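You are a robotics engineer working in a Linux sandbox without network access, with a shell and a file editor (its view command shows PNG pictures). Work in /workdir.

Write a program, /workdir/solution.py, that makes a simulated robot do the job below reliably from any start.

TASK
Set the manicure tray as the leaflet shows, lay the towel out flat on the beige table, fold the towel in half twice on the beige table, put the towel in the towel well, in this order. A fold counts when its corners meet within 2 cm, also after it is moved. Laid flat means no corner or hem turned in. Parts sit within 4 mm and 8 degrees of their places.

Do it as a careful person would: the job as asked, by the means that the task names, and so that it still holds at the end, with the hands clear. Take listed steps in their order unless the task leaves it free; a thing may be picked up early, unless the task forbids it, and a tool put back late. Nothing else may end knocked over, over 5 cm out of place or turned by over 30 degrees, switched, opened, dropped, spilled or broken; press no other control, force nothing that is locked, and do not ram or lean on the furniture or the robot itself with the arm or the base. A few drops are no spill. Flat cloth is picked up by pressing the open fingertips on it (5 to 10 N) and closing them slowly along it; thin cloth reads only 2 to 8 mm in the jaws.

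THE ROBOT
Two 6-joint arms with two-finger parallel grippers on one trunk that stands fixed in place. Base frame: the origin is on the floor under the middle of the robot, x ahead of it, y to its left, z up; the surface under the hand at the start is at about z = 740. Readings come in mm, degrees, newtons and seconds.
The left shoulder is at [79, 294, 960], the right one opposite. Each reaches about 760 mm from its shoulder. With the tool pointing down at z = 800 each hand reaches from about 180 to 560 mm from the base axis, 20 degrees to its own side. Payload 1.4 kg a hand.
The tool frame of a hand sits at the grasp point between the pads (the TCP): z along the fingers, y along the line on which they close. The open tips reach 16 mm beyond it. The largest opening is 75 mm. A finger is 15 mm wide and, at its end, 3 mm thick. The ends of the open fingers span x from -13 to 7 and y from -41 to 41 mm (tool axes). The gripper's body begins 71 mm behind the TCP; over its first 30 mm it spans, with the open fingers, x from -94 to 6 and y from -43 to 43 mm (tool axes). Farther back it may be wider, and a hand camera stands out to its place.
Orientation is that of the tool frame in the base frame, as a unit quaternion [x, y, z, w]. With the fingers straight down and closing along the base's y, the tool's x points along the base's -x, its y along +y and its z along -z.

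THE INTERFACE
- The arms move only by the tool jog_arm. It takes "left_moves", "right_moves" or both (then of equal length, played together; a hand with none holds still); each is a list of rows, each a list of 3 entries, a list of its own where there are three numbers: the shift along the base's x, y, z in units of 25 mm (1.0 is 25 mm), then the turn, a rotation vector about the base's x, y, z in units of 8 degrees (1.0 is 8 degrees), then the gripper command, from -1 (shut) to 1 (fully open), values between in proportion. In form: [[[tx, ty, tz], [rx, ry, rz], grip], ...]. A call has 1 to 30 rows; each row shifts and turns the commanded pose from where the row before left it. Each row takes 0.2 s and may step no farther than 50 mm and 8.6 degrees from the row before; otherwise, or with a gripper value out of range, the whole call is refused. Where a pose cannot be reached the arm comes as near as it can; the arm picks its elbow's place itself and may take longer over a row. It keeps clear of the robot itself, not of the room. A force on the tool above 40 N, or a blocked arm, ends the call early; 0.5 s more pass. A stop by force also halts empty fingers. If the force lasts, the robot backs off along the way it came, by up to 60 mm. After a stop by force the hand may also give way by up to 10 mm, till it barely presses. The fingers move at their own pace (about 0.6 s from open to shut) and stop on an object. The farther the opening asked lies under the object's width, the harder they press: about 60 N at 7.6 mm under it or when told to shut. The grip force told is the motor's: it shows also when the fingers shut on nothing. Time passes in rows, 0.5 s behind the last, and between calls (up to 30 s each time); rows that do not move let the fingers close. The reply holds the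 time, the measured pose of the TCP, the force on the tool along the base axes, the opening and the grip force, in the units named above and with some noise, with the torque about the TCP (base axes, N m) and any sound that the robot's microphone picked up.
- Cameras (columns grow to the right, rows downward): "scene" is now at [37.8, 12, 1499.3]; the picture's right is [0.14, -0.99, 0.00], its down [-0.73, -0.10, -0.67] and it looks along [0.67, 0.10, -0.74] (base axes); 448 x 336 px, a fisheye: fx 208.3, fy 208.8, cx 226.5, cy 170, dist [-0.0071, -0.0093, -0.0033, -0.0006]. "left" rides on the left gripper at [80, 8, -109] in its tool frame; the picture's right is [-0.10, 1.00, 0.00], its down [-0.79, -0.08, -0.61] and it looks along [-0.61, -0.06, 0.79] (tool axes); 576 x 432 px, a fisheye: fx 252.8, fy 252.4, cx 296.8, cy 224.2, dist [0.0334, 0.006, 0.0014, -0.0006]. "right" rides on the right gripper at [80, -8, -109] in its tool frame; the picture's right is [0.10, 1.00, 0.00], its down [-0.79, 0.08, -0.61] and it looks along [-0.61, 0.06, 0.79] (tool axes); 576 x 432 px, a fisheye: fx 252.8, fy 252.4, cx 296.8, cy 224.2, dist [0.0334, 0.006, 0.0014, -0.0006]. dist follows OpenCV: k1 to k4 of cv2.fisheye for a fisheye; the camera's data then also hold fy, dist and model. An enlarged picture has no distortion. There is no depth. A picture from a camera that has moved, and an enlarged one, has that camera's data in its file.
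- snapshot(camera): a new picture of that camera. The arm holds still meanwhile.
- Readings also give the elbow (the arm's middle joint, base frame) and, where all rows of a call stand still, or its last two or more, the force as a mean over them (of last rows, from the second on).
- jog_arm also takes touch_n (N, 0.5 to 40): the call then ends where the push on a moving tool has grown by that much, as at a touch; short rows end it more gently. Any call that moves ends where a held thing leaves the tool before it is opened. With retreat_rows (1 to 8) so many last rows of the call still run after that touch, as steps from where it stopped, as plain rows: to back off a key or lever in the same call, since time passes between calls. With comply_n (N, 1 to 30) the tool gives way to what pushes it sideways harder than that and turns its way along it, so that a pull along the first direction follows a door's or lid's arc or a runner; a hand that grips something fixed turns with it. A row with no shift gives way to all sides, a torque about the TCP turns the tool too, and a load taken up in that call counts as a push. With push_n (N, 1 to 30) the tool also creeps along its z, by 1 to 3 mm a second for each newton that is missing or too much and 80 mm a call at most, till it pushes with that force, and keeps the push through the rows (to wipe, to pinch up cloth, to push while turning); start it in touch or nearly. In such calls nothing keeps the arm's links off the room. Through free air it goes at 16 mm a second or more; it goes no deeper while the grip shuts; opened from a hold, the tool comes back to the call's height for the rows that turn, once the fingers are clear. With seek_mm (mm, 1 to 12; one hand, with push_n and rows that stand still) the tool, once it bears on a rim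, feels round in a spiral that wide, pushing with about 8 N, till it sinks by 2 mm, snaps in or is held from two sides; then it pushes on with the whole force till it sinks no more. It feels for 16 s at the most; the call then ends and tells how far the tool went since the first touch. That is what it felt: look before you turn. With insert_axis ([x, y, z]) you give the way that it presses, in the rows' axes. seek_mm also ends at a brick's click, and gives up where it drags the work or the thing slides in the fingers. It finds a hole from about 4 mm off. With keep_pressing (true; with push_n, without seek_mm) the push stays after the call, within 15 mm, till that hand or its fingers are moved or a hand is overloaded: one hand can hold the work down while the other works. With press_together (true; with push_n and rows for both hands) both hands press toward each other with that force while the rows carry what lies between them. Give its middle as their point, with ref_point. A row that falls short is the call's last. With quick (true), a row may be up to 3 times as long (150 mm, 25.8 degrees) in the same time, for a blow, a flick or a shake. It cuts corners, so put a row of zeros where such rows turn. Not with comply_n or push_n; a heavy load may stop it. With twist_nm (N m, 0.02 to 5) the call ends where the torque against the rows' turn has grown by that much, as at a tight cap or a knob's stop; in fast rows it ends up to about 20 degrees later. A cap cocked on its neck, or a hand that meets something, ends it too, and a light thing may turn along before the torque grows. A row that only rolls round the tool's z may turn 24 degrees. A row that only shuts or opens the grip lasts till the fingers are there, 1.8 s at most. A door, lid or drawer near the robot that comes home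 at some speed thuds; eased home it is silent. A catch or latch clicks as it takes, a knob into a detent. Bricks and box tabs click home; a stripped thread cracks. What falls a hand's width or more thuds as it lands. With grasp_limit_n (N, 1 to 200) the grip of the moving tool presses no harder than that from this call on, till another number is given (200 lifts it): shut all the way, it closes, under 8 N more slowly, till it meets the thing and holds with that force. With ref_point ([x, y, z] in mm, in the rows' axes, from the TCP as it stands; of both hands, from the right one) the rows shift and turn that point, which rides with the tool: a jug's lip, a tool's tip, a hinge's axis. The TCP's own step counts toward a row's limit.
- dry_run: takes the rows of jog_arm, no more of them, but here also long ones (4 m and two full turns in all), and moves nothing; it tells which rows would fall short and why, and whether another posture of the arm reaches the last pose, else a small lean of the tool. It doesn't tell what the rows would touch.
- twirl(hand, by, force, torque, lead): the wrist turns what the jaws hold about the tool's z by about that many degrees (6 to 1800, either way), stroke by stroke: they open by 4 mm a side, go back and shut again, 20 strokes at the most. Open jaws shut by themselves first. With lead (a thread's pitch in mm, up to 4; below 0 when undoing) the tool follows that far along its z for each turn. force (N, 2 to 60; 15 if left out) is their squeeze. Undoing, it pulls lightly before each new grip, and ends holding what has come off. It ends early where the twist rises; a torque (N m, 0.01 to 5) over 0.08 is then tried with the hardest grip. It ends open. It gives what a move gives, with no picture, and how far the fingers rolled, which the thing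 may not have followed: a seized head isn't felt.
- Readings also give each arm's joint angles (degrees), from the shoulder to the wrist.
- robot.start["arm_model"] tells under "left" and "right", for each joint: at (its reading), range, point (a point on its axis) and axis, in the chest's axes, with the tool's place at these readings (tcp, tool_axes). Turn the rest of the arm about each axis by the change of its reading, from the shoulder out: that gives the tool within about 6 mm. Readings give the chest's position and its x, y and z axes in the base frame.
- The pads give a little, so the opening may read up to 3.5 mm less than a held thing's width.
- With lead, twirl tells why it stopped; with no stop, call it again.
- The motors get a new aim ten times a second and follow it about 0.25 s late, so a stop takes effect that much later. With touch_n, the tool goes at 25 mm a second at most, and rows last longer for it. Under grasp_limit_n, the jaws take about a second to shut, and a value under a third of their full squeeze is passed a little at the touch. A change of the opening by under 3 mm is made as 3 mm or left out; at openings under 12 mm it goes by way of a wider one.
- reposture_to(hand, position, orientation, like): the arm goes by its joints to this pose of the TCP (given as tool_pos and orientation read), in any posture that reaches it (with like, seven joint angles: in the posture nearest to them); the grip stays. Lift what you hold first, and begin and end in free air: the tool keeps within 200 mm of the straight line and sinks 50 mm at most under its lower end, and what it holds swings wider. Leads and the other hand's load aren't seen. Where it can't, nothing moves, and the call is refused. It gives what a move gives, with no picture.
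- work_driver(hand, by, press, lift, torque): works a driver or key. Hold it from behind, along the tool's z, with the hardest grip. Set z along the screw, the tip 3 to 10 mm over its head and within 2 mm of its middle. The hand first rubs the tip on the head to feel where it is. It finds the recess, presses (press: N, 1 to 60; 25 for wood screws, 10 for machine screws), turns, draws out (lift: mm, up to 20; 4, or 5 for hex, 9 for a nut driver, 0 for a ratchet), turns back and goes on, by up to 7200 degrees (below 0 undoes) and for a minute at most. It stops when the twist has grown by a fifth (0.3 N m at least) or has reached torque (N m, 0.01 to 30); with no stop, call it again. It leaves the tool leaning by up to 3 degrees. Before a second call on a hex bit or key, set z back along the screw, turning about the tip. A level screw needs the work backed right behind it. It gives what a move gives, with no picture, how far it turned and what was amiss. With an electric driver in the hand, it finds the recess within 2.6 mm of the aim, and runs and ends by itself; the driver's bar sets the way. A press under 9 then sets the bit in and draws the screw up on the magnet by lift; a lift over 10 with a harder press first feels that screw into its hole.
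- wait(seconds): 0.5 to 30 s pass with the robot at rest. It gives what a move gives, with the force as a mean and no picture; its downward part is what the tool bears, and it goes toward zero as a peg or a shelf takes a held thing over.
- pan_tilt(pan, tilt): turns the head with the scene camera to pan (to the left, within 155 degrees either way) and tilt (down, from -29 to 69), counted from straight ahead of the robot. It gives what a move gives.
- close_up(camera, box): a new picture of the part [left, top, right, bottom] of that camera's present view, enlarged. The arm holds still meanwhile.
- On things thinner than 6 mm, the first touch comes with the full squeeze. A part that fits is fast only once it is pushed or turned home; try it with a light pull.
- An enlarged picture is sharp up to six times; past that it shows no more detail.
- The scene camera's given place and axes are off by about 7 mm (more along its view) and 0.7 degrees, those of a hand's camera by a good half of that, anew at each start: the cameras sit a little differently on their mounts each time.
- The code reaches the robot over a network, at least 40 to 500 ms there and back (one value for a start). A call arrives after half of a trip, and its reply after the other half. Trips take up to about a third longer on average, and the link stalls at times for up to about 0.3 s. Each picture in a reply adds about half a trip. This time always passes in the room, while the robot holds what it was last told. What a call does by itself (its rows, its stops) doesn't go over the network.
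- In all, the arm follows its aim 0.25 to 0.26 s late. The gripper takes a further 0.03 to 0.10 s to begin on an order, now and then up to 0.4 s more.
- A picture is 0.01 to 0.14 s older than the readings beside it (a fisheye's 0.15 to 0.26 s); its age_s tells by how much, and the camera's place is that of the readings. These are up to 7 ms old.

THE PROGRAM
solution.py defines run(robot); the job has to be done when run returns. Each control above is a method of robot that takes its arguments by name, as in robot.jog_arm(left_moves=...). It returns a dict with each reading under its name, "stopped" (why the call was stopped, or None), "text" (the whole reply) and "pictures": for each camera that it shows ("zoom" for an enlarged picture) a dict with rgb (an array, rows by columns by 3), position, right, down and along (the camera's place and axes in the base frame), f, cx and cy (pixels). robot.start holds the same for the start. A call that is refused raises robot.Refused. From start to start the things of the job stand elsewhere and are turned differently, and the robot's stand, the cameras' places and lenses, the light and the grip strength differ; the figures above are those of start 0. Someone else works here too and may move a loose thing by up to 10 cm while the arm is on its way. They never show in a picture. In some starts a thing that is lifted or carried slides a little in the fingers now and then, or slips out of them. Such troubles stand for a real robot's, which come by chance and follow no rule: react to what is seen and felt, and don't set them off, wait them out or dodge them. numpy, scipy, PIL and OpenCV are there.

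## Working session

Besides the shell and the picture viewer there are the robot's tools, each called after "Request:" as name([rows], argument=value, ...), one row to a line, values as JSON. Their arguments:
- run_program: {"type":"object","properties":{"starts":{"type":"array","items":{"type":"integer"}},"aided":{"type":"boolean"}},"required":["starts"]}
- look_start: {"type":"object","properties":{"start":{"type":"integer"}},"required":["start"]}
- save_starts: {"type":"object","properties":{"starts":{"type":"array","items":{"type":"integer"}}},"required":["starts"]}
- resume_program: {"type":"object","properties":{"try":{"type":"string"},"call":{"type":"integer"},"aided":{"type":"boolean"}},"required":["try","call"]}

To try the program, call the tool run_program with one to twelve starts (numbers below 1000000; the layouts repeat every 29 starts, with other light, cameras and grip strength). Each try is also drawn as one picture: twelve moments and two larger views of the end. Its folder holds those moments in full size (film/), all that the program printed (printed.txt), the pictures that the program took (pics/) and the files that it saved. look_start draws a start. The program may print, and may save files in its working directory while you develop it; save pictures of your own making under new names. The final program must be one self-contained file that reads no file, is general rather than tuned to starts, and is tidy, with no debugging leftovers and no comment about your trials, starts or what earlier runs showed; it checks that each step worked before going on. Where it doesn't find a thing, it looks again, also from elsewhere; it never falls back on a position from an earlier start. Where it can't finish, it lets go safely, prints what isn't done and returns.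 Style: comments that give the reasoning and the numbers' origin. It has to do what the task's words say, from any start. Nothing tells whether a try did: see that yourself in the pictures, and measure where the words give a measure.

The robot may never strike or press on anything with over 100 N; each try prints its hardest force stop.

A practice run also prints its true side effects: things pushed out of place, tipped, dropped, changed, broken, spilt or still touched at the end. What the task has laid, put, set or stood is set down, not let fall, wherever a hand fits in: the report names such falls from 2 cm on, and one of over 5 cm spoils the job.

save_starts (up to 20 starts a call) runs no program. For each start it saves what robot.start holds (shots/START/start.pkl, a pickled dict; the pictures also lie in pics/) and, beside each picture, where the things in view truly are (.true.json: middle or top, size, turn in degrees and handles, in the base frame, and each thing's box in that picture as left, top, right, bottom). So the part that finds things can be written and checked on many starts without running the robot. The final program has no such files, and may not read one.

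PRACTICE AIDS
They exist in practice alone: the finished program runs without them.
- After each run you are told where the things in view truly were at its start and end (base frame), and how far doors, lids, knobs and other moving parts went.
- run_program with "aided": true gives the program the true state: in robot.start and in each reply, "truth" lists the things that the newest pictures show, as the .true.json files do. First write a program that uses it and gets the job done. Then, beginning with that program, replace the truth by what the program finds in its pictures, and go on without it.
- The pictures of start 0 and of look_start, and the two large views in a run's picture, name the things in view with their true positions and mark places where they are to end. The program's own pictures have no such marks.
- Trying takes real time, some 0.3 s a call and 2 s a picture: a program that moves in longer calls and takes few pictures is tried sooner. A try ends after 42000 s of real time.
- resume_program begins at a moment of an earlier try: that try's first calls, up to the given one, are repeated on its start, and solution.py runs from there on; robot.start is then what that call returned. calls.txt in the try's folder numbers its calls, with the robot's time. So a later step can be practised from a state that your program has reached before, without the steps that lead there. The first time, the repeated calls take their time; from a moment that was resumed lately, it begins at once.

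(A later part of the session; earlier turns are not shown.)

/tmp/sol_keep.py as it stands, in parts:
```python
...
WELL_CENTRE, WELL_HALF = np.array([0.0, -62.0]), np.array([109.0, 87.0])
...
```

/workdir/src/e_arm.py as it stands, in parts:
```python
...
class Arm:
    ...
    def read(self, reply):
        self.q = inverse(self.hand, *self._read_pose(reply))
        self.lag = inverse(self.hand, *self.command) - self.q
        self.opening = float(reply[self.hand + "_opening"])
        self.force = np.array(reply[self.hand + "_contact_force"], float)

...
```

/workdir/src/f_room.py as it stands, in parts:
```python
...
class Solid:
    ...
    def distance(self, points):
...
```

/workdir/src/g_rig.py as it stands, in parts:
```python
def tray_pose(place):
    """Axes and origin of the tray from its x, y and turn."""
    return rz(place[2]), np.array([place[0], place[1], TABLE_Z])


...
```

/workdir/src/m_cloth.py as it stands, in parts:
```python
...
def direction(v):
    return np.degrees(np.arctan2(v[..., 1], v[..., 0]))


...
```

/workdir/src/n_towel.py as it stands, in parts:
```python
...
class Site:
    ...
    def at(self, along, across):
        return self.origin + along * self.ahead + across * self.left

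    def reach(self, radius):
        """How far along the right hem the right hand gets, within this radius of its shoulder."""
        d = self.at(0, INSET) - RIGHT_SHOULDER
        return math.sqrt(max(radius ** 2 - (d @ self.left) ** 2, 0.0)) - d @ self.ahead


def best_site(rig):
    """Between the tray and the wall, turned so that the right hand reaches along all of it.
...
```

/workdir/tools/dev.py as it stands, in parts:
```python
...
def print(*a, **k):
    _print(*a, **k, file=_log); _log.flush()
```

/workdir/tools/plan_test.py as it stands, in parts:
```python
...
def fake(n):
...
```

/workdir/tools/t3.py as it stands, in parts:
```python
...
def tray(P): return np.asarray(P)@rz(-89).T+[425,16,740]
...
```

```bash
cd /workdir && cat src/n_towel.py
```

```text
TOWEL_LONG, TOWEL_SHORT = 332.0, 260.0
DEPTH, INSET = 40.0, 15.0                       # a corner is pinned this far behind its hem and from its side
HANG = TOWEL_LONG - DEPTH
RIGHT_SHOULDER = np.array([60.0, -300.0])


class Outline:
    """The towel's outline on the table, in mm, with its pointed places."""

    def __init__(self, points):
        self.points = points                    # 1 mm apart, anticlockwise
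        self.area = abs(cv2.contourArea(points.astype(np.float32)))
        self.middle = points.mean(0)

    def angles(self, span):
        """The inner angle at each point between the points span mm before and after it."""
        back, on = np.roll(self.points, span, 0) - self.points, np.roll(self.points, -span, 0) - self.points
        return np.degrees(np.arctan2(on[:, 0] * back[:, 1] - on[:, 1] * back[:, 0], (on * back).sum(1))) % 360

    def tips(self):
        sharp = self.angles(6) + self.angles(10) + self.angles(18)
        least = sharp == ndimage.minimum_filter1d(sharp, 41, mode="wrap")
        return [Tip(self, k) for k in np.nonzero(least & (self.angles(10) < 140))[0]]

    def farthest(self, xy):
        return Tip(self, np.linalg.norm(self.points - xy, axis=1).argmax())

    def stretch(self, first, last):
        """The points from one index on to another."""
        return self.points[np.arange(first, first + (last - first) % len(self.points) + 1) % len(self.points)]

    def rectangle(self):
        """Middle, the axis nearest to the base's x, and the sizes along and across it."""
        middle, sizes, turn = cv2.minAreaRect(self.points.astype(np.float32))
        swap = abs(wrap(turn, 180)) > 45
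        return np.array(middle), rz(wrap(turn, 90))[:2, 0], np.array(sizes[::-1] if swap else sizes)


class Tip:
    """A pointed place on an outline. It is crisp if two straight hems meet there squarely."""

    def __init__(self, outline, index):
        self.index, self.xy = index, outline.points[index]
        before, after = outline.stretch(index - 45, index - 8), outline.stretch(index + 8, index + 45)
        self.inward = unit(unit(before[20] - self.xy) + unit(after[-21] - self.xy))
        if self.inward @ left_of(after[0] - before[-1]) < 0:
            self.inward = -self.inward
        self.hems = ways = unit(before[:10].mean(0) - before[-10:].mean(0)), unit(after[-10:].mean(0) - after[:10].mean(0))
        self.angle = math.degrees(math.acos(np.clip(ways[0] @ ways[1], -1, 1)))
        blunt = max(abs((self.xy - side.mean(0)) @ left_of(way)) for side, way in zip((before, after), ways))
        self.crisp = abs(self.angle - 90) < 17 and blunt < 5


class Hem:
    """A stretch of an outline that may be a short hem, and how the hands would hold it.

    A crisp corner is one layer. Any other end may be turned under, so two are taken there."""

    def __init__(self, outline, first, last):
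        self.length = np.linalg.norm(last.xy - first.xy)
        along = (last.xy - first.xy) / self.length
        self.inward, self.holds, self.crisp = left_of(along), [], 0
        # A hem in a heap is wavy, and nearly a tenth longer than it looks.
        self.span = 1.08 * self.length
        for tip, way, (own_way, own_inward) in ((first, along, first.hems[::-1]), (last, -along, last.hems)):
            if tip.crisp and own_way @ way > 0.7:
                self.holds.append((tip.xy + DEPTH * own_inward + INSET * own_way, own_inward, DEPTH + 14, 1, 30))
                self.crisp, self.span = self.crisp + 1, self.span - INSET
            else:
                inset = 2 * INSET if tip.angle < 140 else 0.0
                self.holds.append((tip.xy + 32 * self.inward + inset * way, self.inward, 66.0, 2, 30))
                self.span -= inset
        self.span = TOWEL_SHORT - 2 * INSET if self.crisp == 2 else min(self.span, TOWEL_SHORT - 2 * INSET)
        # The right hand takes the end that is nearer to it.
        self.holds.sort(key=lambda hold: np.linalg.norm(hold[0] - RIGHT_SHOULDER))
        self.sense = np.sign(left_of(self.inward) @ (self.holds[1][0] - self.holds[0][0]))
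        bow = np.abs((outline.stretch(first.index, last.index) - first.xy) @ self.inward).max()
        self.cost = bow + 0.3 * abs(self.length - TOWEL_SHORT) + 25 * (2 - self.crisp) + 8 * (first.angle > 140 or last.angle > 140)


def hems_of(outline):
    """The likely short hems, the best first: between two tips, or from one tip along a straight side."""
    tips, count = [tip for tip in outline.tips() if tip.angle < 125], len(outline.points)
    pairs = [(a, b) for a in tips for b in tips if 190 < np.linalg.norm(a.xy - b.xy) < TOWEL_SHORT + 22]
    for tip in tips:
        for sense in (1, -1):
            onward = (tip.index + sense * np.arange(count)) % count
            far = np.linalg.norm(outline.points[onward] - tip.xy, axis=1) > 217
            if far.any():
                pairs.append((tip, Tip(outline, onward[far.argmax()]))[::sense])
    hems = [Hem(outline, a, b) for a, b in pairs if (b.index - a.index) % count < np.linalg.norm(a.xy - b.xy) + 90]
    return sorted(hems, key=lambda hem: hem.cost)


class Site:
    """A place for the flat towel: its near right corner, and the ways along and across it."""

    def __init__(self, origin, ahead):
        self.origin, self.ahead, self.left = np.array(origin), np.array(ahead), left_of(ahead)

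    def at(self, along, across):
        return self.origin + along * self.ahead + across * self.left

    def reach(self, radius):
        """How far along the right hem the right hand gets, within this radius of its shoulder."""
        d = self.at(0, INSET) - RIGHT_SHOULDER
        return math.sqrt(max(radius ** 2 - (d @ self.left) ** 2, 0.0)) - d @ self.ahead


def best_site(rig):
    """Between the tray and the wall, turned so that the right hand reaches along all of it.

    That hand gets 740 mm from its shoulder in the air, and 650 mm on the table."""
    x, y, turn = combinations(np.arange(230, 345, 5.0), np.arange(0, 340, 4.0), np.arange(-20, 5, 2.5))
    axes, origin = rz(turn), np.c_[x, y, np.full(len(x), CLOTH_Z)]

    def place(along, across):
        return origin + along * axes[..., 0] + across * axes[..., 1]

    border = np.array([place(u, 0) for u in range(0, 361, 30)] + [place(u, v) for u in (0, 360) for v in range(0, 261, 52)])
    free = np.min([solid.distance(border).min(0) for name, solid in rig.room.solids.items() if name != "wall"], 0)
    front, wall = border[..., 0].min(0) - rig.front, rig.side - border[..., 1].max(0)
    short = [(740 - np.linalg.norm(place(360, INSET)[:, :2] - RIGHT_SHOULDER, axis=1), 1.0), (free - 30, 0.4), (front - 28, 0.5),
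             (630 - np.linalg.norm(place(DEPTH, INSET)[:, :2] - RIGHT_SHOULDER, axis=1), 2.0), (wall - 55, 0.3),
             (free - 10, 5.0), (front - 12, 5.0), (wall - 10, 5.0), (x - 245, 0.3)]
    k = (sum(weight * np.minimum(room, 0) for room, weight in short) - 0.2 * np.abs(turn) - 0.01 * (x + y)).argmax()
    return Site(origin[k, :2], axes[k, :2, 0])


class Towel:
    def __init__(self, rig):
        self.rig, self.hands = rig, ClothHands(rig)
        self.left, self.right = rig.arms["left"], rig.arms["right"]
        self.site = best_site(rig)
        self.table = rig.table_colour()

    @staticmethod
    def purple(rgb, table):
        c = log_colour(rgb) - table
        return np.minimum(c[..., 2] - c[..., 1], 3 * (c[..., 0] - c[..., 1]) + 0.3)

    def look(self):
        rig = self.rig
        rig.rest_both()
        rough = self.outline(Plan(rig.overview(), (100, -700), (950, 640), CLOTH_Z, 4.0), rig.table_colour()).points
        low, high = rough.min(0) - 25, rough.max(0) + 25
        view = rig.close_view(np.array([[x, y, CLOTH_Z] for x in (low[0], high[0]) for y in (low[1], high[1])]), 0)
        self.plan = Plan(view, low, high, CLOTH_Z - 1, 0.7)
        return self.outline(self.plan, rig.table_colour())

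    def outline(self, plan, table):
        """The outline of the largest purple patch, drawn half way between its colour and the table's."""
        score = cv2.GaussianBlur(self.purple(plan.rgb, table) * plan.seen, (0, 0), 0.8)
        level = 0.5 * np.median(score[score > 0.3]) if (score > 0.3).any() else 1.0
        rings = cv2.findContours((score > level).astype(np.uint8), cv2.RETR_EXTERNAL, cv2.CHAIN_APPROX_NONE)[0]
        ring = max(rings, key=cv2.contourArea, default=None)
        if ring is None or cv2.contourArea(ring) * plan.mm ** 2 < 2000:
            raise Trouble("the towel is not in view")
        ring = ring[:, 0] if cv2.contourArea(ring, oriented=True) > 0 else ring[::-1, 0]
        ring = ndimage.gaussian_filter1d(plan.to_mm(ring), 1.2, axis=0, mode="wrap")
        along = np.r_[0, np.cumsum(np.linalg.norm(np.diff(np.vstack([ring, ring[:1]]), axis=0), axis=1))]
        return Outline(np.array([np.interp(np.arange(0, along[-1]), along[:-1], c, period=along[-1]) for c in ring.T]).T)

    def is_flat(self, outline):
        sizes = np.sort(outline.rectangle()[2])
        return (sum(tip.crisp for tip in outline.tips()) == 4 and outline.area > 0.92 * sizes.prod()
                and outline.area > 0.955 * TOWEL_LONG * TOWEL_SHORT)

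    def hem_ends(self, hem):
        """For each arm: its hold on the hem, and where and how it will hold the towel over the site."""
        return {arm: (hold, (self.site.at(150, across), hem.sense * self.site.ahead))
                for arm, hold, across in zip((self.right, self.left), hem.holds, (INSET, TOWEL_SHORT - INSET))}

    def room_for_right(self, hem):
        """Shapes of the right arm at its end of the hem that leave the left one room at its own, or None."""
        ends, best = self.hem_ends(hem), (np.inf, None)
        for pinch in self.hands.pinches(self.right, *ends[self.right][0], ends[self.right][1])[:18:3]:
            joints = [self.right.inverse(*pose) for pose in (pinch.hover(), pinch.pose(10.0))]
            centres, radii = arm_shapes(self.right, joints, pinch.opening)
            shapes = np.hstack(centres.swapaxes(0, 1)), np.tile(radii + 6, 2)
            left = self.hands.pinches(self.left, *ends[self.left][0], ends[self.left][1], shapes)
            if left and left[0].cost + pinch.cost < best[0]:
                best = left[0].cost + pinch.cost, shapes
                if left[0].cost < 8:
                    break
        return best[1]

    def take_hem(self, hem):
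        ends = self.hem_ends(hem)
        self.hands.take(self.left, *ends[self.left][0], ends[self.left][1], self.room_for_right(hem))
        self.hands.take(self.right, *ends[self.right][0], ends[self.right][1])
        self.hands.carry({arm: [self.hands.holding(arm) + 60 * UP] for arm in ends}, 22)

    def take_tip(self, arm, tip):
        """A bunched corner is pinched from both sides, 28 mm behind its point."""
        # Where a thing is in the way, it is taken farther in.
        for depth in (28, 45, 65, 90):
            hold = tip.xy + depth * tip.inward, left_of(tip.inward), 48.0, 0, 70
            if self.hands.pinches(arm, *hold):
                return self.hands.take(arm, *hold)
        raise NoWay("the %s hand cannot get at the towel" % arm.hand)

    def carry_hem(self, hem, way, step, level=False, still=2):
        """Both hands take the held hem through points given as (along the site, height)."""
        ways = {arm: np.array([at(self.site.at(along, (TOWEL_SHORT + SIDE[arm.hand] * hem.span) / 2), TABLE_Z + height)
                               for along, height in way]) for arm in (self.right, self.left)}
        # High up, the left hand has to pass the window sill.
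        high = (ways[self.left][:, 2] > 900) & (ways[self.left][:, 0] < self.rig.front + 290)
        ways[self.left][high, 1] = np.minimum(ways[self.left][high, 1], self.rig.side - 66)
        self.hands.carry(ways, step, {arm: hem.sense * self.site.ahead for arm in ways}, level, still)

    def lay_toward(self, hem):
        """Hangs the towel from a short hem and lays it toward the robot, dragging it a little to smooth it."""
        self.take_hem(hem)
        far = min(HANG + 95, self.site.reach(738))
        self.carry_hem(hem, [(far / 2, HANG + 55), (far, HANG + 40)], 24, still=4)
        self.carry_hem(hem, [(far - 5, HANG + 10), (far - 150, HANG - 55), (DEPTH + 40, 50), (DEPTH, 10)], 16, True)
        self.hands.let_go({self.right: -self.site.ahead, self.left: -self.site.ahead})

    def turn_over(self, hem):
        """Hangs the towel from a short hem and lays it away from the robot: the free hem comes to lie near.

        The way falls slowly at first, so that the free hem trails and is not overrun."""
        self.take_hem(hem)
        self.carry_hem(hem, [(40, HANG + 60), (-20, HANG + 60)], 24, still=4)
        far, end = min(HANG + 20, self.site.reach(730)), min(HANG + 20, self.site.reach(675))
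        self.carry_hem(hem, [(-10, HANG + 25), (180, HANG - 50), (far, max(60, HANG + 60 - far)), (end, 16)], 16, True)
        self.hands.let_go({self.right: self.site.ahead, self.left: self.site.ahead}, 40.0, 0.0)

    def shift(self, outline, hem):
        """Drags the heap by its leading tip till the hem's nearer end is where the right hand gets at it."""
        way = self.site.at(70, 65) - hem.holds[0][0]
        ends = [outline.farthest(outline.middle)]
        ends.append(outline.farthest(ends[0].xy))
        self.take_tip(self.left, max(ends, key=lambda tip: tip.xy @ way))
        start = self.hands.holding(self.left)
        end = np.minimum(start[:2] + way, [np.inf, self.rig.side - 50])
        self.hands.carry({self.left: [start + 20 * UP, at(end, TABLE_Z + 25), at(end, TABLE_Z + 12)]}, 16)
        self.hands.let_go({self.left: np.zeros(2)}, 40.0)

    def draw_out(self, outline):
        """Hangs the towel from one point and lays it toward the robot: its farthest corner trails."""
        arm, site = self.left, self.site
        tips = sorted(outline.tips() + [outline.farthest(outline.middle)], key=lambda tip: -np.linalg.norm(tip.xy - outline.middle))
        tip = next((tip for tip in tips[:3] if self.hands.pinches(arm, tip.xy + 28 * tip.inward, left_of(tip.inward), 48.0, 0, 70)), None)
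        if tip is None:
            self.hands.take(arm, outline.middle, site.left, 60.0, 0, 90)
        else:
            self.take_tip(arm, tip)
        start, far, end = self.hands.holding(arm), site.at(min(520, 765 - site.origin[0]), 150), site.at(50, 65)
        self.hands.carry({arm: [start + 60 * UP, at((start[:2] + far) / 2, 1080), at(far, 1160)]}, 28, still=4)
        self.hands.carry({arm: [at(far + (end - far) * 0.33, 1050), at(site.at(75, 70), 775), at(end, 752)]}, 22, level=True)
        self.hands.let_go({arm: -site.ahead}, 40.0, 12.0)

    def spread(self):
        """Looks and takes the step that the towel's outline allows, till it lies flat."""
        done = []
        for _ in range(6):
            outline = self.look()
            if self.is_flat(outline):
                return outline
            hems = [hem for hem in hems_of(outline) if hem.cost < 110][:4]
            hem = next((hem for hem in hems if hem.cost < hems[0].cost + 30 and self.room_for_right(hem)), None)
            try:
                if hem is None and hems and "shift" not in done[-2:]:
                    step, args = self.shift, (outline, hems[0])
                elif hem is None or done[-3:] == ["turn_over"] * 3 or done[-2:] == [None] * 2:
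                    step, args = self.draw_out, (outline,)
                elif hem.crisp == 2 and hem.sense > 0 and done[-2:] != ["lay_toward"] * 2:
                    step, args = self.lay_toward, (hem,)
                else:
                    step, args = self.turn_over, (hem,)
                self.last = step.__name__
                step(*args)
                done.append(step.__name__)
            except Trouble as trouble:
                done.append(None)
                self.put_down(trouble)
        raise Trouble("the towel would not lie flat")

    def put_down(self, trouble):
        """After a mishap: lowers what is still held on to the table, and lets go."""
        print("Towel:", trouble)
        for arm in list(self.hands.held):
            if arm.opening < EMPTY:
                self.hands.let_go({arm: np.zeros(2)}, 40.0)
        held = list(self.hands.held)
        if held and max(self.hands.holding(arm)[2] for arm in held) > TABLE_Z + 40:
            if len(held) == 2:
                self.hands.let_go({held.pop(held.index(self.right)): np.zeros(2)}, 40.0)
            arm, end = held[0], self.site.at(60, 90 if held[0] is self.left else 30)
            self.rig.go_rest("right" if arm is self.left else "left")
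            height = self.hands.holding(arm)[2] - TABLE_Z
            far = end + self.site.ahead * min(height, 200)
            self.hands.carry({arm: [at(far, TABLE_Z + max(height, 60)), at(end, TABLE_Z + 20)]}, 20)
        if held:
            self.hands.let_go({arm: np.zeros(2) for arm in held}, 40.0)
```

```bash
cd /workdir && cat exp19.py tools/dev.py tools/devcloth.py tools/build.py st.sh tools/common.py tools/rows.py tools/mock.py tools/plan_test.py
```

```text
def near_outline(T,arm,xy,half=110):
    v=arm.look(); pl=Plan(v,np.array(xy)-half,np.array(xy)+half,CLOTH_Z-1,0.6)
    c=log_colour(pl.rgb[pl.seen][::7]); ch=c[:,:2]-c[:,1:]; warm=(ch[:,1]>0.05)&(c.mean(1)>3.8)
    tb=np.median(c[warm],0); T.plan=pl; return T.outline(pl,tb)
def fold1(robot,rig,T,o):
    H=T.hands; a,b=T.left,T.right; S=T.site
    hem=min([h for h in hems_of(o) if h.crisp==2],key=lambda h:h.holds[0][0]@S.ahead); T.take_hem(hem)
    T.carry_hem(hem,[(40,HANG+45),(-10,HANG+45)],24,still=4)
    T.carry_hem(hem,[(0,HANG+10),(120,HANG-45),(235,112),(175,115),(115,75)],14,True)
    c=corners(robot,rig); T.rig.overview(); c=corners(robot,rig); print('before',c.astype(int).tolist()); lo=np.argsort(c[:,2])[:2]; tr=sorted(c[lo,:2].tolist(),key=lambda p:p[1]); got=[]
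    for arm,t,across in ((b,tr[0],0),(a,tr[1],260)):
        t=np.array(t); want=S.at(30,across)
        try:
            o=near_outline(T,arm,want); seen(robot,T,'f1 '+arm.hand,o); tip=min([x for x in o.tips() if x.crisp],key=lambda x:np.linalg.norm(x.xy-want)); print(' cam-true',tip.xy-t,'true-want',t-want)
            got.append(tip.xy if np.linalg.norm(tip.xy-t)<15 else t)
        except (Trouble,ValueError) as e: print(e); got.append(t)
    r,l=got; e=unit(l-r); n=-left_of(e); m=(r+l)/2
    H.carry({arm:[at(m+(DEPTH+15)*n+SIDE[arm.hand]*hem.span/2*e,775),at(m+DEPTH*n+SIDE[arm.hand]*hem.span/2*e,754)] for arm in (b,a)},10,{b:n,a:n},True)
    H.let_go({b:-n,a:-n}); T.last='fold1'
def gaps4(robot,rig):
    c=corners(robot,rig); return spatial.distance.pdist(c[:,:2]).round()
def fold2(robot,rig,T,o,var):
    H=T.hands; a=T.left; mid,n,(L,W)=o.rectangle(); e=left_of(n); d=DEPTH+4; print('packet',L,W)
    p=lambda s,z: at(mid+s*e,TABLE_Z+z); H.take(a,mid+(W/2-d)*e,-e,d+14,2,10); r=W/2-d
    if var==0:
        H.carry({a:[p(r-8,40),p(r*.6,r*.8),p(0,r+4),p(-r*.6,r*.8),p(-r+8,40),p(-r,18)]},12,{a:-e},True); handpic(a,'fold2',120); H.let_go({a:-e},50,40)
    else:
        hang=W-d; x0=W/2-10
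        H.carry({a:[p(r,50),p(r-20,hang),p(x0,hang+45)]},16,{a:-e},still=5); film(rig,'hang2'); print(corners(robot,rig).astype(int).tolist())
        H.carry({a:[p(x0-5,hang+10),p(x0-100,hang-40),p(x0-190,78),p(x0-140,80),p(x0-105,60)]},12,{a:-e},True)
        rig.overview(); c=corners(robot,rig); print('before',c.astype(int).tolist()); lo=c[np.argsort(c[:,2])[:2],:2].mean(0)
        o=near_outline(T,a,mid+(x0-40)*e,130); seen(robot,T,'f2',o)
        t=lo+n*TOWEL_LONG/4-e*d
        H.carry({a:[at(t-10*e,778),at(t,760)]},10,{a:-e},True); H.let_go({a:e})
    T.last='fold2 v%d'%var
def transfer(robot,rig,T,o):
    H=T.hands; a=T.left; mid,n,(L,W)=o.rectangle(); print('packet',L,W); d=DEPTH+10; R,p0=tray_pose(rig.tray); well=(p0+R@np.r_[WELL_CENTRE,0])[:2]; u=R[:2,0]
    u=u*np.sign(u@rz(-35)[:2,0]); xy=mid+(d-L/2)*n
    H.take(a,xy,n,d+14,4,10,(well,u)); hang=L-d; p=lambda s,z: at(well+s*u,TABLE_Z+TRAY_FLOOR+z)
    H.carry({a:[at(xy+10*n,790),at(xy+hang*.6*n,TABLE_Z+hang+20),at(xy+hang*.6*n,TABLE_Z+hang+140)]},14,{a:n},still=3); handpic(a,'hang',120); print(corners(robot,rig).astype(int).tolist(),a.opening)
    H.carry({a:[p(L/2,hang+135),p(L/2,hang+15)]},16,{a:u},True,still=4); film(rig,'over')
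    H.carry({a:[p(L/2-45,hang-20),p(d-L/2+15,40),p(d-L/2,22)]},10,{a:u},True); H.let_go({a:-u},50,15); T.last='moved'; print('well',well,direction(u))
def run(robot):
    robot=Counted(robot); rig=load_cal(robot); true_solids(rig,robot); T=Towel(rig); tell_stops(rig); spy(robot,T,False)
    var=int(robot.truth['manicure tray']['centre'][0])%2; print('site',T.site.origin,direction(T.site.ahead),'var',var,rig.front,rig.side)
    try:
        o=T.spread(); print('FLAT',o.rectangle()[2],o.area)
        fold1(robot,rig,T,o); o=T.look(); print('gaps',gaps4(robot,rig))
        fold2(robot,rig,T,o,var); o=T.look(); print('gaps',gaps4(robot,rig))
        transfer(robot,rig,T,o); o=T.look(); print('gaps',gaps4(robot,rig))
    except Trouble as e: print('TROUBLE',e)


# ---- development only
import pickle, base64, sys
np.set_printoptions(precision=1, suppress=True, linewidth=170)
class Counted:
    def __init__(s, robot, n=0):
        s._r = robot; s.n = n; s.start = robot.start; s.Refused = robot.Refused; s.truth = {}; s.t=0
        s._note(robot.start)
    def _note(s, r):
        for t in (r.get('truth') or []): s.truth[t['name']] = t
        s.t = r.get('time_s', s.t)
    def __getattr__(s, name):
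        if name.startswith('_'): raise AttributeError(name)
        def f(**kw):
            s.n += 1
            r = getattr(s._r, name)(**kw); s._note(r); s.last = r
            return r
        return f
class _P(pickle.Pickler):
    def persistent_id(s, o): return 'robot' if isinstance(o, Counted) else None
    def reducer_override(s, o):
        if type(o).__module__ not in ('builtins', 'numpy') and not isinstance(o, type) and type(o).__name__ in globals() and hasattr(o, '__dict__'):
            return (str, ('',)) if False else NotImplemented
        return NotImplemented
def flat(o, memo):
    if isinstance(o, Counted): return ('@robot',)
    if id(o) in memo: return ('@ref', id(o))
    if type(o).__name__ in globals() and hasattr(o, '__dict__'):
        memo[id(o)] = o
        return ('@obj', type(o).__name__, id(o), {k: flat(v, memo) for k, v in o.__dict__.items()})
    if isinstance(o, dict): return {k: flat(v, memo) for k, v in o.items()}
    if isinstance(o, list): return [flat(v, memo) for v in o]
    if isinstance(o, tuple): return ('@tup', [flat(v, memo) for v in o])
    return o
def unflat(o, robot, memo):
    if isinstance(o, tuple):
        if o[0] == '@robot': return robot
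        if o[0] == '@ref': return memo[o[1]]
        if o[0] == '@tup': return tuple(unflat(v, robot, memo) for v in o[1])
        x = object.__new__(globals()[o[1]]); memo[o[2]] = x
        for k, v in o[3].items(): x.__dict__[k] = unflat(v, robot, memo)
        return x
    if isinstance(o, dict): return {k: unflat(v, robot, memo) for k, v in o.items()}
    if isinstance(o, list): return [unflat(v, robot, memo) for v in o]
    return o
def checkpoint(robot, name, obj):
    pickle.dump((robot.n, flat(obj, {})), open('ck_%s.pkl' % name, 'wb'))
def restore(robot):
    import zlib
    n, o = pickle.loads(zlib.decompress(base64.b64decode(STATE)))
    robot.n = n
    return unflat(o, robot, {})
_log = open('log.txt', 'w')
_print = print
def print(*a, **k):
    _print(*a, **k, file=_log); _log.flush()
def show(robot,rig,tag,zoom=True):
    rig.overview(); t=robot.truth['towel']; c=np.array(t['own_corners'])
    if zoom:
        m=np.array(t['centre'],float); rig.close_view(m+np.array([[-200,-200,0],[200,200,0],[-200,200,0],[200,-200,0]]))
    print(tag,'call',robot.n,'t',robot.t,c.astype(int).tolist(),'open',t['lies_open'],'top',t['top_z'],'sides',np.linalg.norm(c-np.roll(c,-1,0),axis=1).astype(int))
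    return np.array([mine(rig,robot,p) for p in c])
def mine(rig,robot,p):
    t=robot.truth['manicure tray']; return rz(rig.tray[2]-t['yaw'])@(np.array(p,float)-[t['centre'][0],t['centre'][1],0])+[rig.tray[0],rig.tray[1],0]
def P(*a): return np.array(a,float)
def pinch(a,xy,R,opening=38,force=5,z=757):
    g=np.r_[xy[:2],z+40]; g0=opening/37.5-1
    a.through([(g+[0,0,50],R),(g,R)],grip=g0); a.settle(g,R,mm=2,tries=2)
    a.through([(np.r_[g[:2],z],R)],step=8,still=1)
    base=a.q+a.lag; d=a.pressing([0,0,-force])
    a._send([base+d*.5,base+d,base+d]+[base+d]*10,[g0]*3+list(np.linspace(g0,-1,8))+[-1,-1]); print('pinch',a.pose()[0],a.force,a.opening)
def load_cal(robot):
    rig=Rig(robot)
    for l,r,fix,head,tray in CALS:
        if np.linalg.norm(np.r_[l,r]-np.r_[robot.start['left_tool_pos'],robot.start['right_tool_pos']])<3:
            for a,f in zip(rig.arms.values(),fix): a.set_fix(np.array(f))
            rig.head_fix=tuple(np.array(h) for h in head); robot.pan_tilt(pan=0,tilt=60)
            rig.rest_both()
            rig.overview(); rig.set_tray(np.array(tray)); rig.find_table(); return rig
    rig.calibrate(); checkpoint(robot,'cal',rig)
    pickle.dump((robot.start['left_tool_pos'],robot.start['right_tool_pos'],[a.fix for a in rig.arms.values()],rig.head_fix,rig.tray),open('cal.pkl','wb'))
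    return rig
_n=[0]
def seen(robot,T,tag,o=None):
    o=o or T.look(); t=robot.truth['towel']; c=np.array([mine(T.rig,robot,p) for p in t['own_corners']])
    print(tag,'call',robot.n,'t',int(robot.t),c.astype(int).tolist(),'open',t['lies_open'],'top',t['top_z'],'sides',np.linalg.norm(c-np.roll(c,-1,0),axis=1).astype(int),'area',int(o.area/100))
    im=T.plan.rgb.copy(); px=lambda p: tuple(T.plan.to_px(p).round().astype(int).tolist())
    for t in o.tips(): cv2.line(im,px(t.xy-4*t.inward),px(t.xy-16*t.inward),(0,255,0) if t.crisp else (255,255,0),2)
    for k,p in enumerate(c): cv2.circle(im,px(p),3+3*k,(255,0,0),1)
    im=np.ascontiguousarray(im.transpose(1,0,2)[::-1,::-1]); im=cv2.resize(im,None,fx=.7,fy=.7,interpolation=cv2.INTER_AREA); cv2.putText(im,tag,(3,14),0,.5,(255,255,255),1)
    _n[0]+=1; cv2.imwrite('t%02d.png'%_n[0],im[...,::-1]); pickle.dump((T.plan.rgb,T.plan.low,o.points,c),open('t%02d.pkl'%_n[0],'wb'))
    return o,c
def corners(robot,rig): return np.array([mine(rig,robot,p) for p in robot.truth['towel']['own_corners']])
def rescue(T,e):
    print(' TROUBLE',e)
    for a in (T.left,T.right):
        p,R=a.pose()
        if p[2]<1150:
            a.jaws(40)
            try: a.through([(p+40*UP,R)])
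            except Trouble: pass
def true_solids(rig,robot):
    for n,t in robot.truth.items():
        if n in ('manicure tray','towel','beige table','towel well') or 'centre' not in t: continue
        c=mine(rig,robot,t['centre']); s=np.array(t['size'])/2
        if t.get('tilt',0)>5: s[:]=s.max()
        rig.room.solids[n]=Solid(c,rz(t['yaw']),s)
    R,p=tray_pose(rig.tray)
    for n,h in dict(lotion=99,cleanser=84,block=85,file=110,cup=42,jar=44,pot=36,pusher=112).items():
        x,y,r,_=HOLES[n]; rig.room.solids['set '+n]=Solid(p+R@[x,y,6+h/2],R,[r+2,r+2,h/2],True)
def film(rig,tag):
    v=rig.overview(); im=cv2.resize(v.rgb[90:336,60:300],None,fx=1.5,fy=1.5,interpolation=cv2.INTER_CUBIC); cv2.putText(im,tag,(3,14),0,.5,(255,255,255),1)
    _n[0]+=1; cv2.imwrite('t%02d.png'%_n[0],im[...,::-1])
def fences(a,b): m=at((a[:2]+b[:2])/2,0); return (m,unit(at(a[:2]-b[:2],0))),(m,unit(at(b[:2]-a[:2],0)))
def handpic(a,tag,size=60):
    v=a.look(); p,R=a.pose(); z=a.look_closely(v,p+R[:,2]*14+np.array([[size,0,0],[-size,0,0],[0,size,0],[0,-size,0]]),0)
    im=cv2.resize(z.rgb,(380,380),interpolation=cv2.INTER_AREA); cv2.putText(im,tag,(3,14),0,.5,(255,255,255),1)
    _n[0]+=1; cv2.imwrite('t%02d.png'%_n[0],im[...,::-1])

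def spy(robot,T,pics=True):
    look=T.look; H=T.hands; pinch=H.pinch; k=[0]
    def look2():
        o=look(); seen(robot,T,str(getattr(T,'last',None)),o); k[0]+=1; checkpoint(robot,'%d'%robot.n,T.rig); return o
    def pinch2(a,p,*args):
        w=pinch(a,p,*args); print(' pinch',a.hand,p.xy,'L',p.layers,'op',p.opening,'cost %.0f yaw %.0f tilt %.0f'%(p.cost,direction(p.R[:,1])-90,math.degrees(math.acos(min(1,-p.R[2,2])))),'->',w)
        if pics and p.layers: handpic(a,'%s L%d %.1f'%(a.hand,p.layers,w))
        return w
    T.look=look2; H.pinch=pinch2
def blockers(rig,arm,q,op=50,lim=45):
    C,r=arm_shapes(arm,[q],op); c=C[0,0]; out={n:(round((s.distance(c)-r).min()),int((s.distance(c)-r).argmin())) for n,s in list(rig.room.solids.items())+[('body%d'%k,b) for k,b in enumerate(rig.room.body)] if (s.distance(c)-r).min()<lim}
    g=gaps_between((C,r),rig.room.other_arm(arm))[0]
    if g<lim: out['arm']=round(g)
    return out
def tell_stops(rig):
    global drive
    d=drive
    def drive(plans,**k):
        try: d(plans,**k)
        except Trouble as e:
            print('  STOP',str(e)[:150],[(a.hand,a.joints().round().tolist(),blockers(rig,a,a.joints(),a.opening)) for a in rig.arms.values()]); raise
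import sys,glob,zlib,base64
# build.py experiment.py [checkpoint.pkl]
s=''.join(open(f).read() for f in sorted(glob.glob('/workdir/src/[a-y]_*.py')))+open('/workdir/tools/dev.py').read()
s+='\nSTATE=%r\n'%(base64.b64encode(zlib.compress(open(sys.argv[2],'rb').read())) if len(sys.argv)>2 else None)
s+=open(sys.argv[1]).read()
compile(s,'solution.py','exec')
open('/workdir/solution.py','w').write(s)
import symtable,builtins
top=symtable.symtable(s,'s','exec'); names={x.get_name() for x in top.get_symbols() if x.is_assigned() or x.is_imported() or x.is_namespace()}|set(dir(builtins))
def walk(t):
    for x in t.get_symbols():
        if x.is_global() and x.is_referenced() and x.get_name() not in names: print('UNDEFINED',x.get_name(),'in',t.get_name())
    for c in t.get_children(): walk(c)
walk(top)
#!/bin/bash
# st.sh [cols] [scale] [glob]: logs and own pictures of the latest batch
cd /workdir; n=$(ls runs | tail -1 | cut -c1-3); date; for d in runs/${n}_*; do echo "== $d"; grep -v '^DBG calib' $d/log.txt | cut -c1-${W:-220} | tail -${L:-40}; tail -3 $d/printed.txt; done; python tools/mont.py v/m.png ${1:-6} ${2:-0.7} $(ls runs/${n}_*/${3:-t*}.png)
import sys,pickle,json,glob,os
for f in sorted(glob.glob('/workdir/src/[a-y]_*.py')): exec(compile(open(f).read(),f,'exec'))
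np.set_printoptions(precision=2,suppress=True,linewidth=170)
from PIL import Image
def loadpic(png):
    d=json.load(open(png[:-4]+'.json')); d['rgb']=np.array(Image.open(png).convert('RGB')); return d
def save(name,img): Image.fromarray(np.ascontiguousarray(img).astype(np.uint8)).save('/workdir/v/'+name+'.png')
def truth(s):
    th={}
    for c in ['scene','left','right']:
        for t in json.load(open(f'/workdir/shots/{s%29}/pics/000_{c}.true.json'))['things']: th[t['name']]=t
    return th
def montage(ims,nc):
    h=max(i.shape[0] for i in ims); w=max(i.shape[1] for i in ims)
    W=np.zeros((h*((len(ims)+nc-1)//nc),w*nc,3),np.uint8)
    for k,i in enumerate(ims): W[h*(k//nc):h*(k//nc)+i.shape[0],w*(k%nc):w*(k%nc)+i.shape[1]]=i if i.ndim==3 else i[...,None]
    return W
# rows.py out height run-prefix [starts]: one row of own pictures for each start
import sys,glob,cv2,numpy as np
out,h,pre=sys.argv[1],int(sys.argv[2]),sys.argv[3]; rows=[]
ds=[f'/workdir/runs/{pre}_start{s}' for s in sys.argv[4:]] or sorted(glob.glob(f'/workdir/runs/{pre}_*'))
for d in ds:
    ims=[cv2.imread(f) for f in sorted(glob.glob(d+'/t*.png'))]
    if not ims: continue
    ims=[cv2.resize(i,None,fx=min(h/400,h/i.shape[0]),fy=min(h/400,h/i.shape[0]),interpolation=cv2.INTER_AREA) for i in ims]
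    r=np.hstack([np.pad(i,((0,h-i.shape[0]),(0,3),(0,0))) for i in ims]); cv2.putText(r,d.split('start')[1],(2,h-5),0,.6,(0,255,255),2); rows.append(r)
w=max(r.shape[1] for r in rows); cv2.imwrite(out,np.vstack([np.pad(r,((0,0),(0,w-r.shape[1]),(0,0))) for r in rows]))
# kinematic stand-in for smoke tests: python tools/mock.py START
import sys,os,pickle,runpy,numpy as np
exec(open('/workdir/tools/common.py').read())
class Mock:
    class Refused(Exception): pass
    def __init__(s,n):
        s.start=pickle.load(open(f'/workdir/shots/{n}/start.pkl','rb')); s.start['truth']=list(truth(n).values()); s.t=0
        s.pose={h:(np.array(s.start[h+'_tool_pos']),Rotation.from_quat(s.start[h+'_orientation']).as_matrix()) for h in SIDE}; s.op={h:75. for h in SIDE}
    def rep(s):
        r=dict(s.start); r['time_s']=s.t
        for h in SIDE: r[h+'_tool_pos']=s.pose[h][0].tolist(); r[h+'_orientation']=Rotation.from_matrix(s.pose[h][1]).as_quat().tolist(); r[h+'_opening']=max(5.5,s.op[h])
        return r
    def jog_arm(s,**k):
        for h in SIDE:
            rows=k.get(h+'_moves') or []; assert len(rows)<=30
            for t,w,g in rows:
                assert np.linalg.norm(t)<=2 and np.linalg.norm(w)*8<=8.6 and -1<=g<=1
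                p,R=s.pose[h]; s.pose[h]=(p+25*np.array(t),rot(np.radians(8*np.array(w)))@R); s.op[h]=(g+1)*37.5
        s.t+=.5+.2*max(len(k.get(h+'_moves') or []) for h in SIDE); return s.rep()
    def snapshot(s,camera): return dict(pictures={camera:s.start['pictures'][camera]})
    def close_up(s,camera,box):
        pic=s.start['pictures'][camera]; v=View(pic); m=[(box[0]+box[2])/2,(box[1]+box[3])/2]; z=v.rays(np.array(m)); x=unit(np.cross(v.R[:,1],z)); y=np.cross(z,x)
        f=224/math.tan((box[2]-box[0])/2/v.f[0]); u,w=np.meshgrid(np.arange(448)-223.5,np.arange(448)-223.5)
        rgb=cv2.remap(v.rgb,v.project(v.p+u[...,None]*x+w[...,None]*y+f*z).astype(np.float32),None,cv2.INTER_CUBIC)
        return dict(pictures={'zoom':dict(rgb=rgb,position=v.p,right=x,down=y,along=z,f=f,cx=223.5,cy=223.5)})
    def __getattr__(s,n): return lambda **k: s.rep()
os.makedirs('/tmp/mock',exist_ok=True); os.chdir('/tmp/mock')
try: runpy.run_path('/workdir/solution.py')['run'](Mock(int(sys.argv[1])))
finally: print(open('log.txt').read()[-int(os.environ.get('N',2500)):])
# planning only, on an ideal robot, for every layout: heap hem -> turn_over -> lay_toward
import time,io,contextlib
src=open('/workdir/tools/mock.py').read(); exec(src[:src.index('os.makedirs')]); exec(open('/workdir/tools/devcloth.py').read())
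class M2(Mock):
    def dry_run(s,**k): return dict(text='ok')
def fake(n):
    m=M2(n); m.truth=truth(n); rig=Rig(m); t=m.truth; tb=t['beige table']; rig.front=tb['top'][0]-412; rig.side=tb['top'][1]+915
    for a in rig.arms.values(): a.set_fix(np.zeros(29))
    rig.room.solids["wall"] = upright_box([-600, rig.side + 12, 0], [1500, rig.side + 500, 2500]); rig.room.solids["sill"] = upright_box([-600, rig.side - 38, 985], [rig.front + 200, rig.side + 500, 1035])
    tr=t['manicure tray']; rig.set_tray(np.r_[tr['centre'][:2],tr['yaw']])
    true_solids(rig,m)
    for k in [k for k in rig.room.solids if ' ' in k and not k.startswith('set') and k!='manicure board']: del rig.room.solids[k]
    for h,a in rig.arms.items(): m.pose[h]=a.command=forward(h,rig.rest_joints(h)); a.read(m.rep())
    rig.overview(); return m,rig
def poly(P):
    P=np.array(P,float); pts=np.vstack([a+(b-a)*np.arange(0,1,1/np.linalg.norm(b-a))[:,None] for a,b in zip(P,np.roll(P,-1,0))]); return Outline(pts)
if __name__=='__main__':
  o0,c0=pickle.load(open('/workdir/runs/026_start19/t01.pkl','rb'))[2:]
  for n in map(int,sys.argv[1:]):
    m,rig=fake(n); T=Towel(rig); c=np.array(m.truth['towel']['own_corners'])[:,:2]
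    R=rz(direction(c[0]-c[2])-direction(c0[0,:2]-c0[2,:2]))[:2,:2]; o=Outline((o0-c0[2,:2])@R.T+c[2]); t0=time.process_time(); msg=[]
    hems=hems_of(o); h=hems[0]; S=T.site
    for name,f in (('heap',lambda: T.turn_over(h) if T.room_for_right(h) else (msg.append('SHIFT'),T.shift(o,h))),('toward',lambda:T.lay_toward(hems_of(poly([S.at(0,0),S.at(332,0),S.at(332,260),S.at(0,260)]))[0] if 0 else min(hems_of(poly([S.at(0,0),S.at(332,0),S.at(332,260),S.at(0,260)]))[:2],key=lambda h:h.holds[0][0][0])))):
        try: f(); rig.rest_both()
        except Trouble as e:
            msg.append((name,str(e),[a.pose()[0].round().tolist() for a in rig.arms.values()])); m,rig=fake(n); T=Towel(rig)
    print(n,S.origin,'%.0f'%direction(S.ahead),'reach %.0f'%S.reach(738),'hem cost %.0f span %.0f'%(h.cost,h.span),[round(x.cost) for x in hems[1:3]],'cpu %.0f t %.0f'%(time.process_time()-t0,m.t),msg,flush=True)
```

```bash
cd /workdir && cat > /tmp/sites.py <<'E'
import sys; sys.argv=sys.argv[:1]
src=open('/workdir/tools/plan_test.py').read(); exec(src[:src.index("if __name__")])
for n in range(29):
    m,rig=fake(n); S=best_site(rig); tr=rig.room.solids['tray']; R,p=tray_pose(rig.tray); w=(p+R@np.r_[WELL_CENTRE,0])[:2]
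    f=lambda u,v: int(tr.distance(at(S.at(u,v),744)))
    print(n,S.origin,'%.0f'%direction(S.ahead),'reach675 %.0f'%S.reach(675),'wall near/far',int(rig.side+15-S.at(0,260)[1]),int(rig.side+15-S.at(280,260)[1]),'tray',[f(u,0) for u in (0,80,166,250,290,332)],'well',w.round(),int(rig.tray[2]))
E
python /tmp/sites.py; cat runs/028_start19/log.txt | cut -c1-200; python - <<'E'
import json
print([t for t in json.load(open('/workdir/shots/19/pics/000_scene.true.json'))['things'] if 'towel' in t['name']])
E
```

```text
0 [245. 164.] 0 reach675 291 wall near/far 116 116 tray [42, 34, 33, 31, 31, 30] well [363.  15.] -89
1 [245. 100.] 0 reach675 347 wall near/far 130 130 tray [31, 32, 34, 35, 36, 50] well [323. -48.] -91
2 [245. 136.] 0 reach675 317 wall near/far 44 44 tray [57, 32, 39, 46, 51, 73] well [ 390. -120.] -5
3 [295. 120.] 0 reach675 281 wall near/far 110 110 tray [70, 58, 49, 41, 36, 32] well [426. -49.] -84
4 [245. 200.] -2 reach675 264 wall near/far 80 92 tray [74, 53, 34, 16, 31, 71] well [431. -59.] 10
5 [270. 144.] 0 reach675 285 wall near/far 36 36 tray [106, 34, 44, 75, 90, 106] well [447.  -9.] 158
6 [245. 200.] -2 reach675 264 wall near/far 80 92 tray [89, 69, 48, 27, 17, 20] well [492.  43.] 102
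7 [245. 256.] -7 reach675 216 wall near/far 26 62 tray [118, 77, 34, 21, 56, 92] well [400.  92.] -157
8 [245.  64.] 0 reach675 374 wall near/far 116 116 tray [63, 52, 44, 37, 33, 30] well [375. -99.] -85
9 [290. 200.] -10 reach675 255 wall near/far 33 82 tray [72, 49, 24, 24, 62, 102] well [409.  48.] -173
10 [245.  84.] 0 reach675 359 wall near/far 96 96 tray [87, 72, 55, 39, 32, 39] well [ 360. -100.] -79
11 [250. 228.] -7 reach675 252 wall near/far 54 90 tray [96, 19, 14, 19, 22, 25] well [439.  92.] 169
12 [260. 168.] 0 reach675 272 wall near/far 62 62 tray [94, 42, 22, 86, 116, 148] well [311. -66.] -49
13 [295. 100.] 0 reach675 297 wall near/far 80 80 tray [37, 32, 33, 34, 51, 87] well [430. -26.] 179
14 [245. 180.] 0 reach675 274 wall near/far 50 50 tray [29, 35, 45, 55, 60, 65] well [335.  28.] -97
15 [295. 136.] -2 reach675 277 wall near/far 94 106 tray [45, 36, 51, 64, 71, 78] well [395. -27.] -102
16 [245. 168.] 0 reach675 287 wall near/far 112 112 tray [88, 72, 56, 40, 32, 45] well [353. -18.] -79
17 [295. 168.] -7 reach675 271 wall near/far 114 150 tray [52, 32, 41, 51, 55, 60] well [398.  -0.] -104
18 [245. 100.] 0 reach675 347 wall near/far 80 80 tray [62, 34, 54, 73, 82, 91] well [365. -63.] -103
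19 [245. 136.] 0 reach675 317 wall near/far 144 144 tray [54, 33, 44, 54, 59, 64] well [368. -19.] -97
20 [245.  64.] 0 reach675 374 wall near/far 166 166 tray [30, 30, 30, 30, 30, 35] well [341. -81.] -90
21 [240. 256.] -5 reach675 207 wall near/far 24 49 tray [94, 18, 15, 19, 21, 24] well [434. 128.] 172
22 [245. 176.] 0 reach675 278 wall near/far 104 104 tray [94, 77, 59, 42, 34, 36] well [368. -12.] -78
23 [245.  48.] 0 reach675 384 wall near/far 132 132 tray [66, 51, 45, 39, 36, 33] well [ 509. -106.] 94
24 [245. 148.] 0 reach675 306 wall near/far 132 132 tray [46, 36, 45, 53, 58, 62] well [359.  -8.] -96
25 [280. 168.] -2 reach675 263 wall near/far 62 74 tray [117, 39, 14, 12, 11, 10] well [507. -72.] -1
26 [245. 164.] 0 reach675 291 wall near/far 116 116 tray [86, 72, 57, 42, 35, 32] well [373. -18.] -80
27 [285. 272.] 0 reach675 108 wall near/far 58 58 tray [110, 32, 20, 38, 47, 57] well [488. 147.] 167
28 [245. 124.] 0 reach675 328 wall near/far 106 106 tray [95, 74, 52, 34, 59, 97] well [306. -77.] -75
site [245. 136.] 0.0 var 0 210.0 527.0
None call 9 t 10 [[557, 359, 744], [466, 313, 743], [297, 266, 758], [510, 377, 754]] open 0.29 top 808.0 sides [101 175 239  51] area 256
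 pinch left [507.8 342.9] L 2 op 66.0 cost 7 yaw 28 tilt 10 -> 3.4
 pinch right [342.2 258.9] L 1 op 54.0 cost 19 yaw 55 tilt 38 -> 4.0
turn_over call 35 t 92 [[328, 426, 744], [299, 175, 743], [540, 143, 750], [551, 391, 750]] open 0.86 top 759.0 sides [252 243 248 225] area 744
 pinch left [365.2 404.8] L 1 op 54.0 cost 8 yaw -89 tilt 0 -> 4.0
 pinch right [340.2 182.6] L 1 op 54.0 cost 7 yaw 89 tilt 20 -> 4.7
lay_toward call 60 t 175 [[257, 398, 745], [249, 149, 743], [583, 132, 748], [589, 388, 747]] open 1.0 top 750.0 sides [249 334 256 332] area 866
FLAT [341.2 262.6] 86675.39770174003
 pinch left [296.5 379.3] L 1 op 54.0 cost 3 yaw -84 tilt 10 -> 4.3
 pinch right [289.3 155.3] L 1 op 54.0 cost 5 yaw 88 tilt 10 -> 5.0
before [[353, 396, 817], [359, 146, 800], [279, 125, 743], [253, 380, 743]]
f1 right call 79 t 237 [[353, 396, 817], [359, 146, 800], [279, 125, 743], [253, 380, 743]] open 0.55 top 829.0 sides [250 100 256 125] area 137
 cam-true [-1.5  0.5] true-want [  5.  -10.2]
f1 left call 80 t 237 [[353, 396, 817], [359, 146, 800], [279, 125, 743], [253, 380, 743]] open 0.55 top 829.0 sides [250 100 256 125] area 112
 cam-true [-2.6 -2.3] true-want [-21.6 -15.3]
fold1 call 89 t 260 [[277, 394, 748], [257, 149, 750], [245, 136, 743], [248, 387, 743]] open 0.52 top 764.0 sides [245  19 251  30] area 450
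gaps [246. 260.  30.  18. 238. 251.]
packet 173.57559204101562 271.8216857910156
 pinch left [332.1 361.3] L 2 op 58.0 cost 6 yaw -0 tilt 10 -> 7.8
fold2 v0 call 102 t 293 [[263, 137, 757], [252, 162, 749], [245, 148, 743], [256, 162, 770]] open 0.27 top 794.0 sides [28 16 32 29] area 246
gaps [27. 21. 26. 16.  4. 18.]
packet 183.9749298095703 143.59521484375
 pinch left [294.  212.2] L 4 op 64.0 cost 5 yaw -269 tilt 0 -> 9.6
[[359, 147, 1019], [349, 169, 1020], [336, 171, 1011], [367, 171, 1045]] 9.3
well [366.8 -17.5] -96.86928183011922
moved call 124 t 350 [[299, 55, 749], [324, 66, 749], [376, 51, 749], [328, 85, 767]] open 0.27 top 779.0 sides [27 54 61 45] area 244
gaps [27. 77. 42. 54. 19. 59.]
[{'name': 'towel', 'centre': [460.0, 303.0, 762.0], 'corners': [[327.0, 245.0, 753.0], [534.0, 274.0, 771.0], [560.0, 357.0, 744.0], [307.0, 276.0, 749.0]], 'top_z': 808.0, 'own_corners': [[560.0, 357.0, 744.0], [469.0, 311.0, 743.0], [300.0, 265.0, 758.0], [513.0, 375.0, 754.0]], 'lies_open': 0.29, 'box': [119, 141, 149, 196]}, {'name': 'towel well', 'top': [368.0, -19.0, 746.0], 'size': [218.0, 174.0], 'yaw': -97.0}]
```

```bash
cd /workdir && for s in 19 26 0 11 25; do ls runs/028_start$s/pics | tr '\n' ' ' | tail -c 420; echo; done; grep -n snapshot runs/028_start19/calls.txt | head -30
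```

```text
ng 080_zoom.json 080_zoom.png 102_scene.json 102_scene.png 103_right.json 103_right.png 104_left.json 104_left.png 113_scene.json 113_scene.png 114_zoom.json 114_zoom.png 122_left.json 122_left.png 123_zoom.json 123_zoom.png 128_scene.json 128_scene.png 129_zoom.json 129_zoom.png 140_left.json 140_left.png 141_zoom.json 141_zoom.png 146_scene.json 146_scene.png 152_scene.json 152_scene.png 153_zoom.json 153_zoom.png 
ng 084_zoom.json 084_zoom.png 107_scene.json 107_scene.png 108_right.json 108_right.png 109_left.json 109_left.png 118_scene.json 118_scene.png 119_zoom.json 119_zoom.png 129_left.json 129_left.png 130_zoom.json 130_zoom.png 135_scene.json 135_scene.png 136_zoom.json 136_zoom.png 146_left.json 146_left.png 147_zoom.json 147_zoom.png 152_scene.json 152_scene.png 158_scene.json 158_scene.png 159_zoom.json 159_zoom.png 
03_scene.json 103_scene.png 104_right.json 104_right.png 105_left.json 105_left.png 114_scene.json 114_scene.png 115_zoom.json 115_zoom.png 124_scene.json 124_scene.png 128_scene.json 128_scene.png 129_left.json 129_left.png 135_scene.json 135_scene.png 136_zoom.json 136_zoom.png 146_left.json 146_left.png 147_zoom.json 147_zoom.png 152_scene.json 152_scene.png 158_scene.json 158_scene.png 159_zoom.json 159_zoom.png 
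_right.json 000_right.png 000_scene.json 000_scene.png 007_scene.json 007_scene.png 008_zoom.json 008_zoom.png 009_scene.json 009_scene.png 010_zoom.json 010_zoom.png 044_scene.json 044_scene.png 045_zoom.json 045_zoom.png 077_scene.json 077_scene.png 078_zoom.json 078_zoom.png 103_scene.json 103_scene.png 104_right.json 104_right.png 105_left.json 105_left.png 114_scene.json 114_scene.png 115_zoom.json 115_zoom.png 
_right.json 000_right.png 000_scene.json 000_scene.png 007_scene.json 007_scene.png 008_zoom.json 008_zoom.png 009_scene.json 009_scene.png 010_zoom.json 010_zoom.png 055_scene.json 055_scene.png 056_zoom.json 056_zoom.png 089_scene.json 089_scene.png 090_zoom.json 090_zoom.png 113_scene.json 113_scene.png 114_right.json 114_right.png 115_left.json 115_left.png 124_scene.json 124_scene.png 125_zoom.json 125_zoom.png 
6:6 11.3 s snapshot
8:8 13.7 s snapshot
34:34 93.1 s snapshot
59:59 175.9 s snapshot
78:78 238.0 s snapshot
79:79 238.7 s snapshot
80:80 239.5 s snapshot
88:88 261.1 s snapshot
96:96 284.0 s snapshot
101:101 294.2 s snapshot
112:112 321.7 s snapshot
117:117 333.6 s snapshot
123:123 350.6 s snapshot
```

```bash
cd /workdir && python - <<'E'
import cv2,numpy as np
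fs=['runs/028_start19/pics/102_scene.png','runs/028_start26/pics/107_scene.png','runs/028_start0/pics/103_scene.png','runs/028_start11/pics/103_scene.png','runs/028_start25/pics/113_scene.png']
ims=[cv2.resize(cv2.imread(f)[90:270,70:250],None,fx=2,fy=2,interpolation=cv2.INTER_CUBIC) for f in fs]
cv2.imwrite('v/m.png',np.hstack(ims))
E
```

```text
(no output)
```

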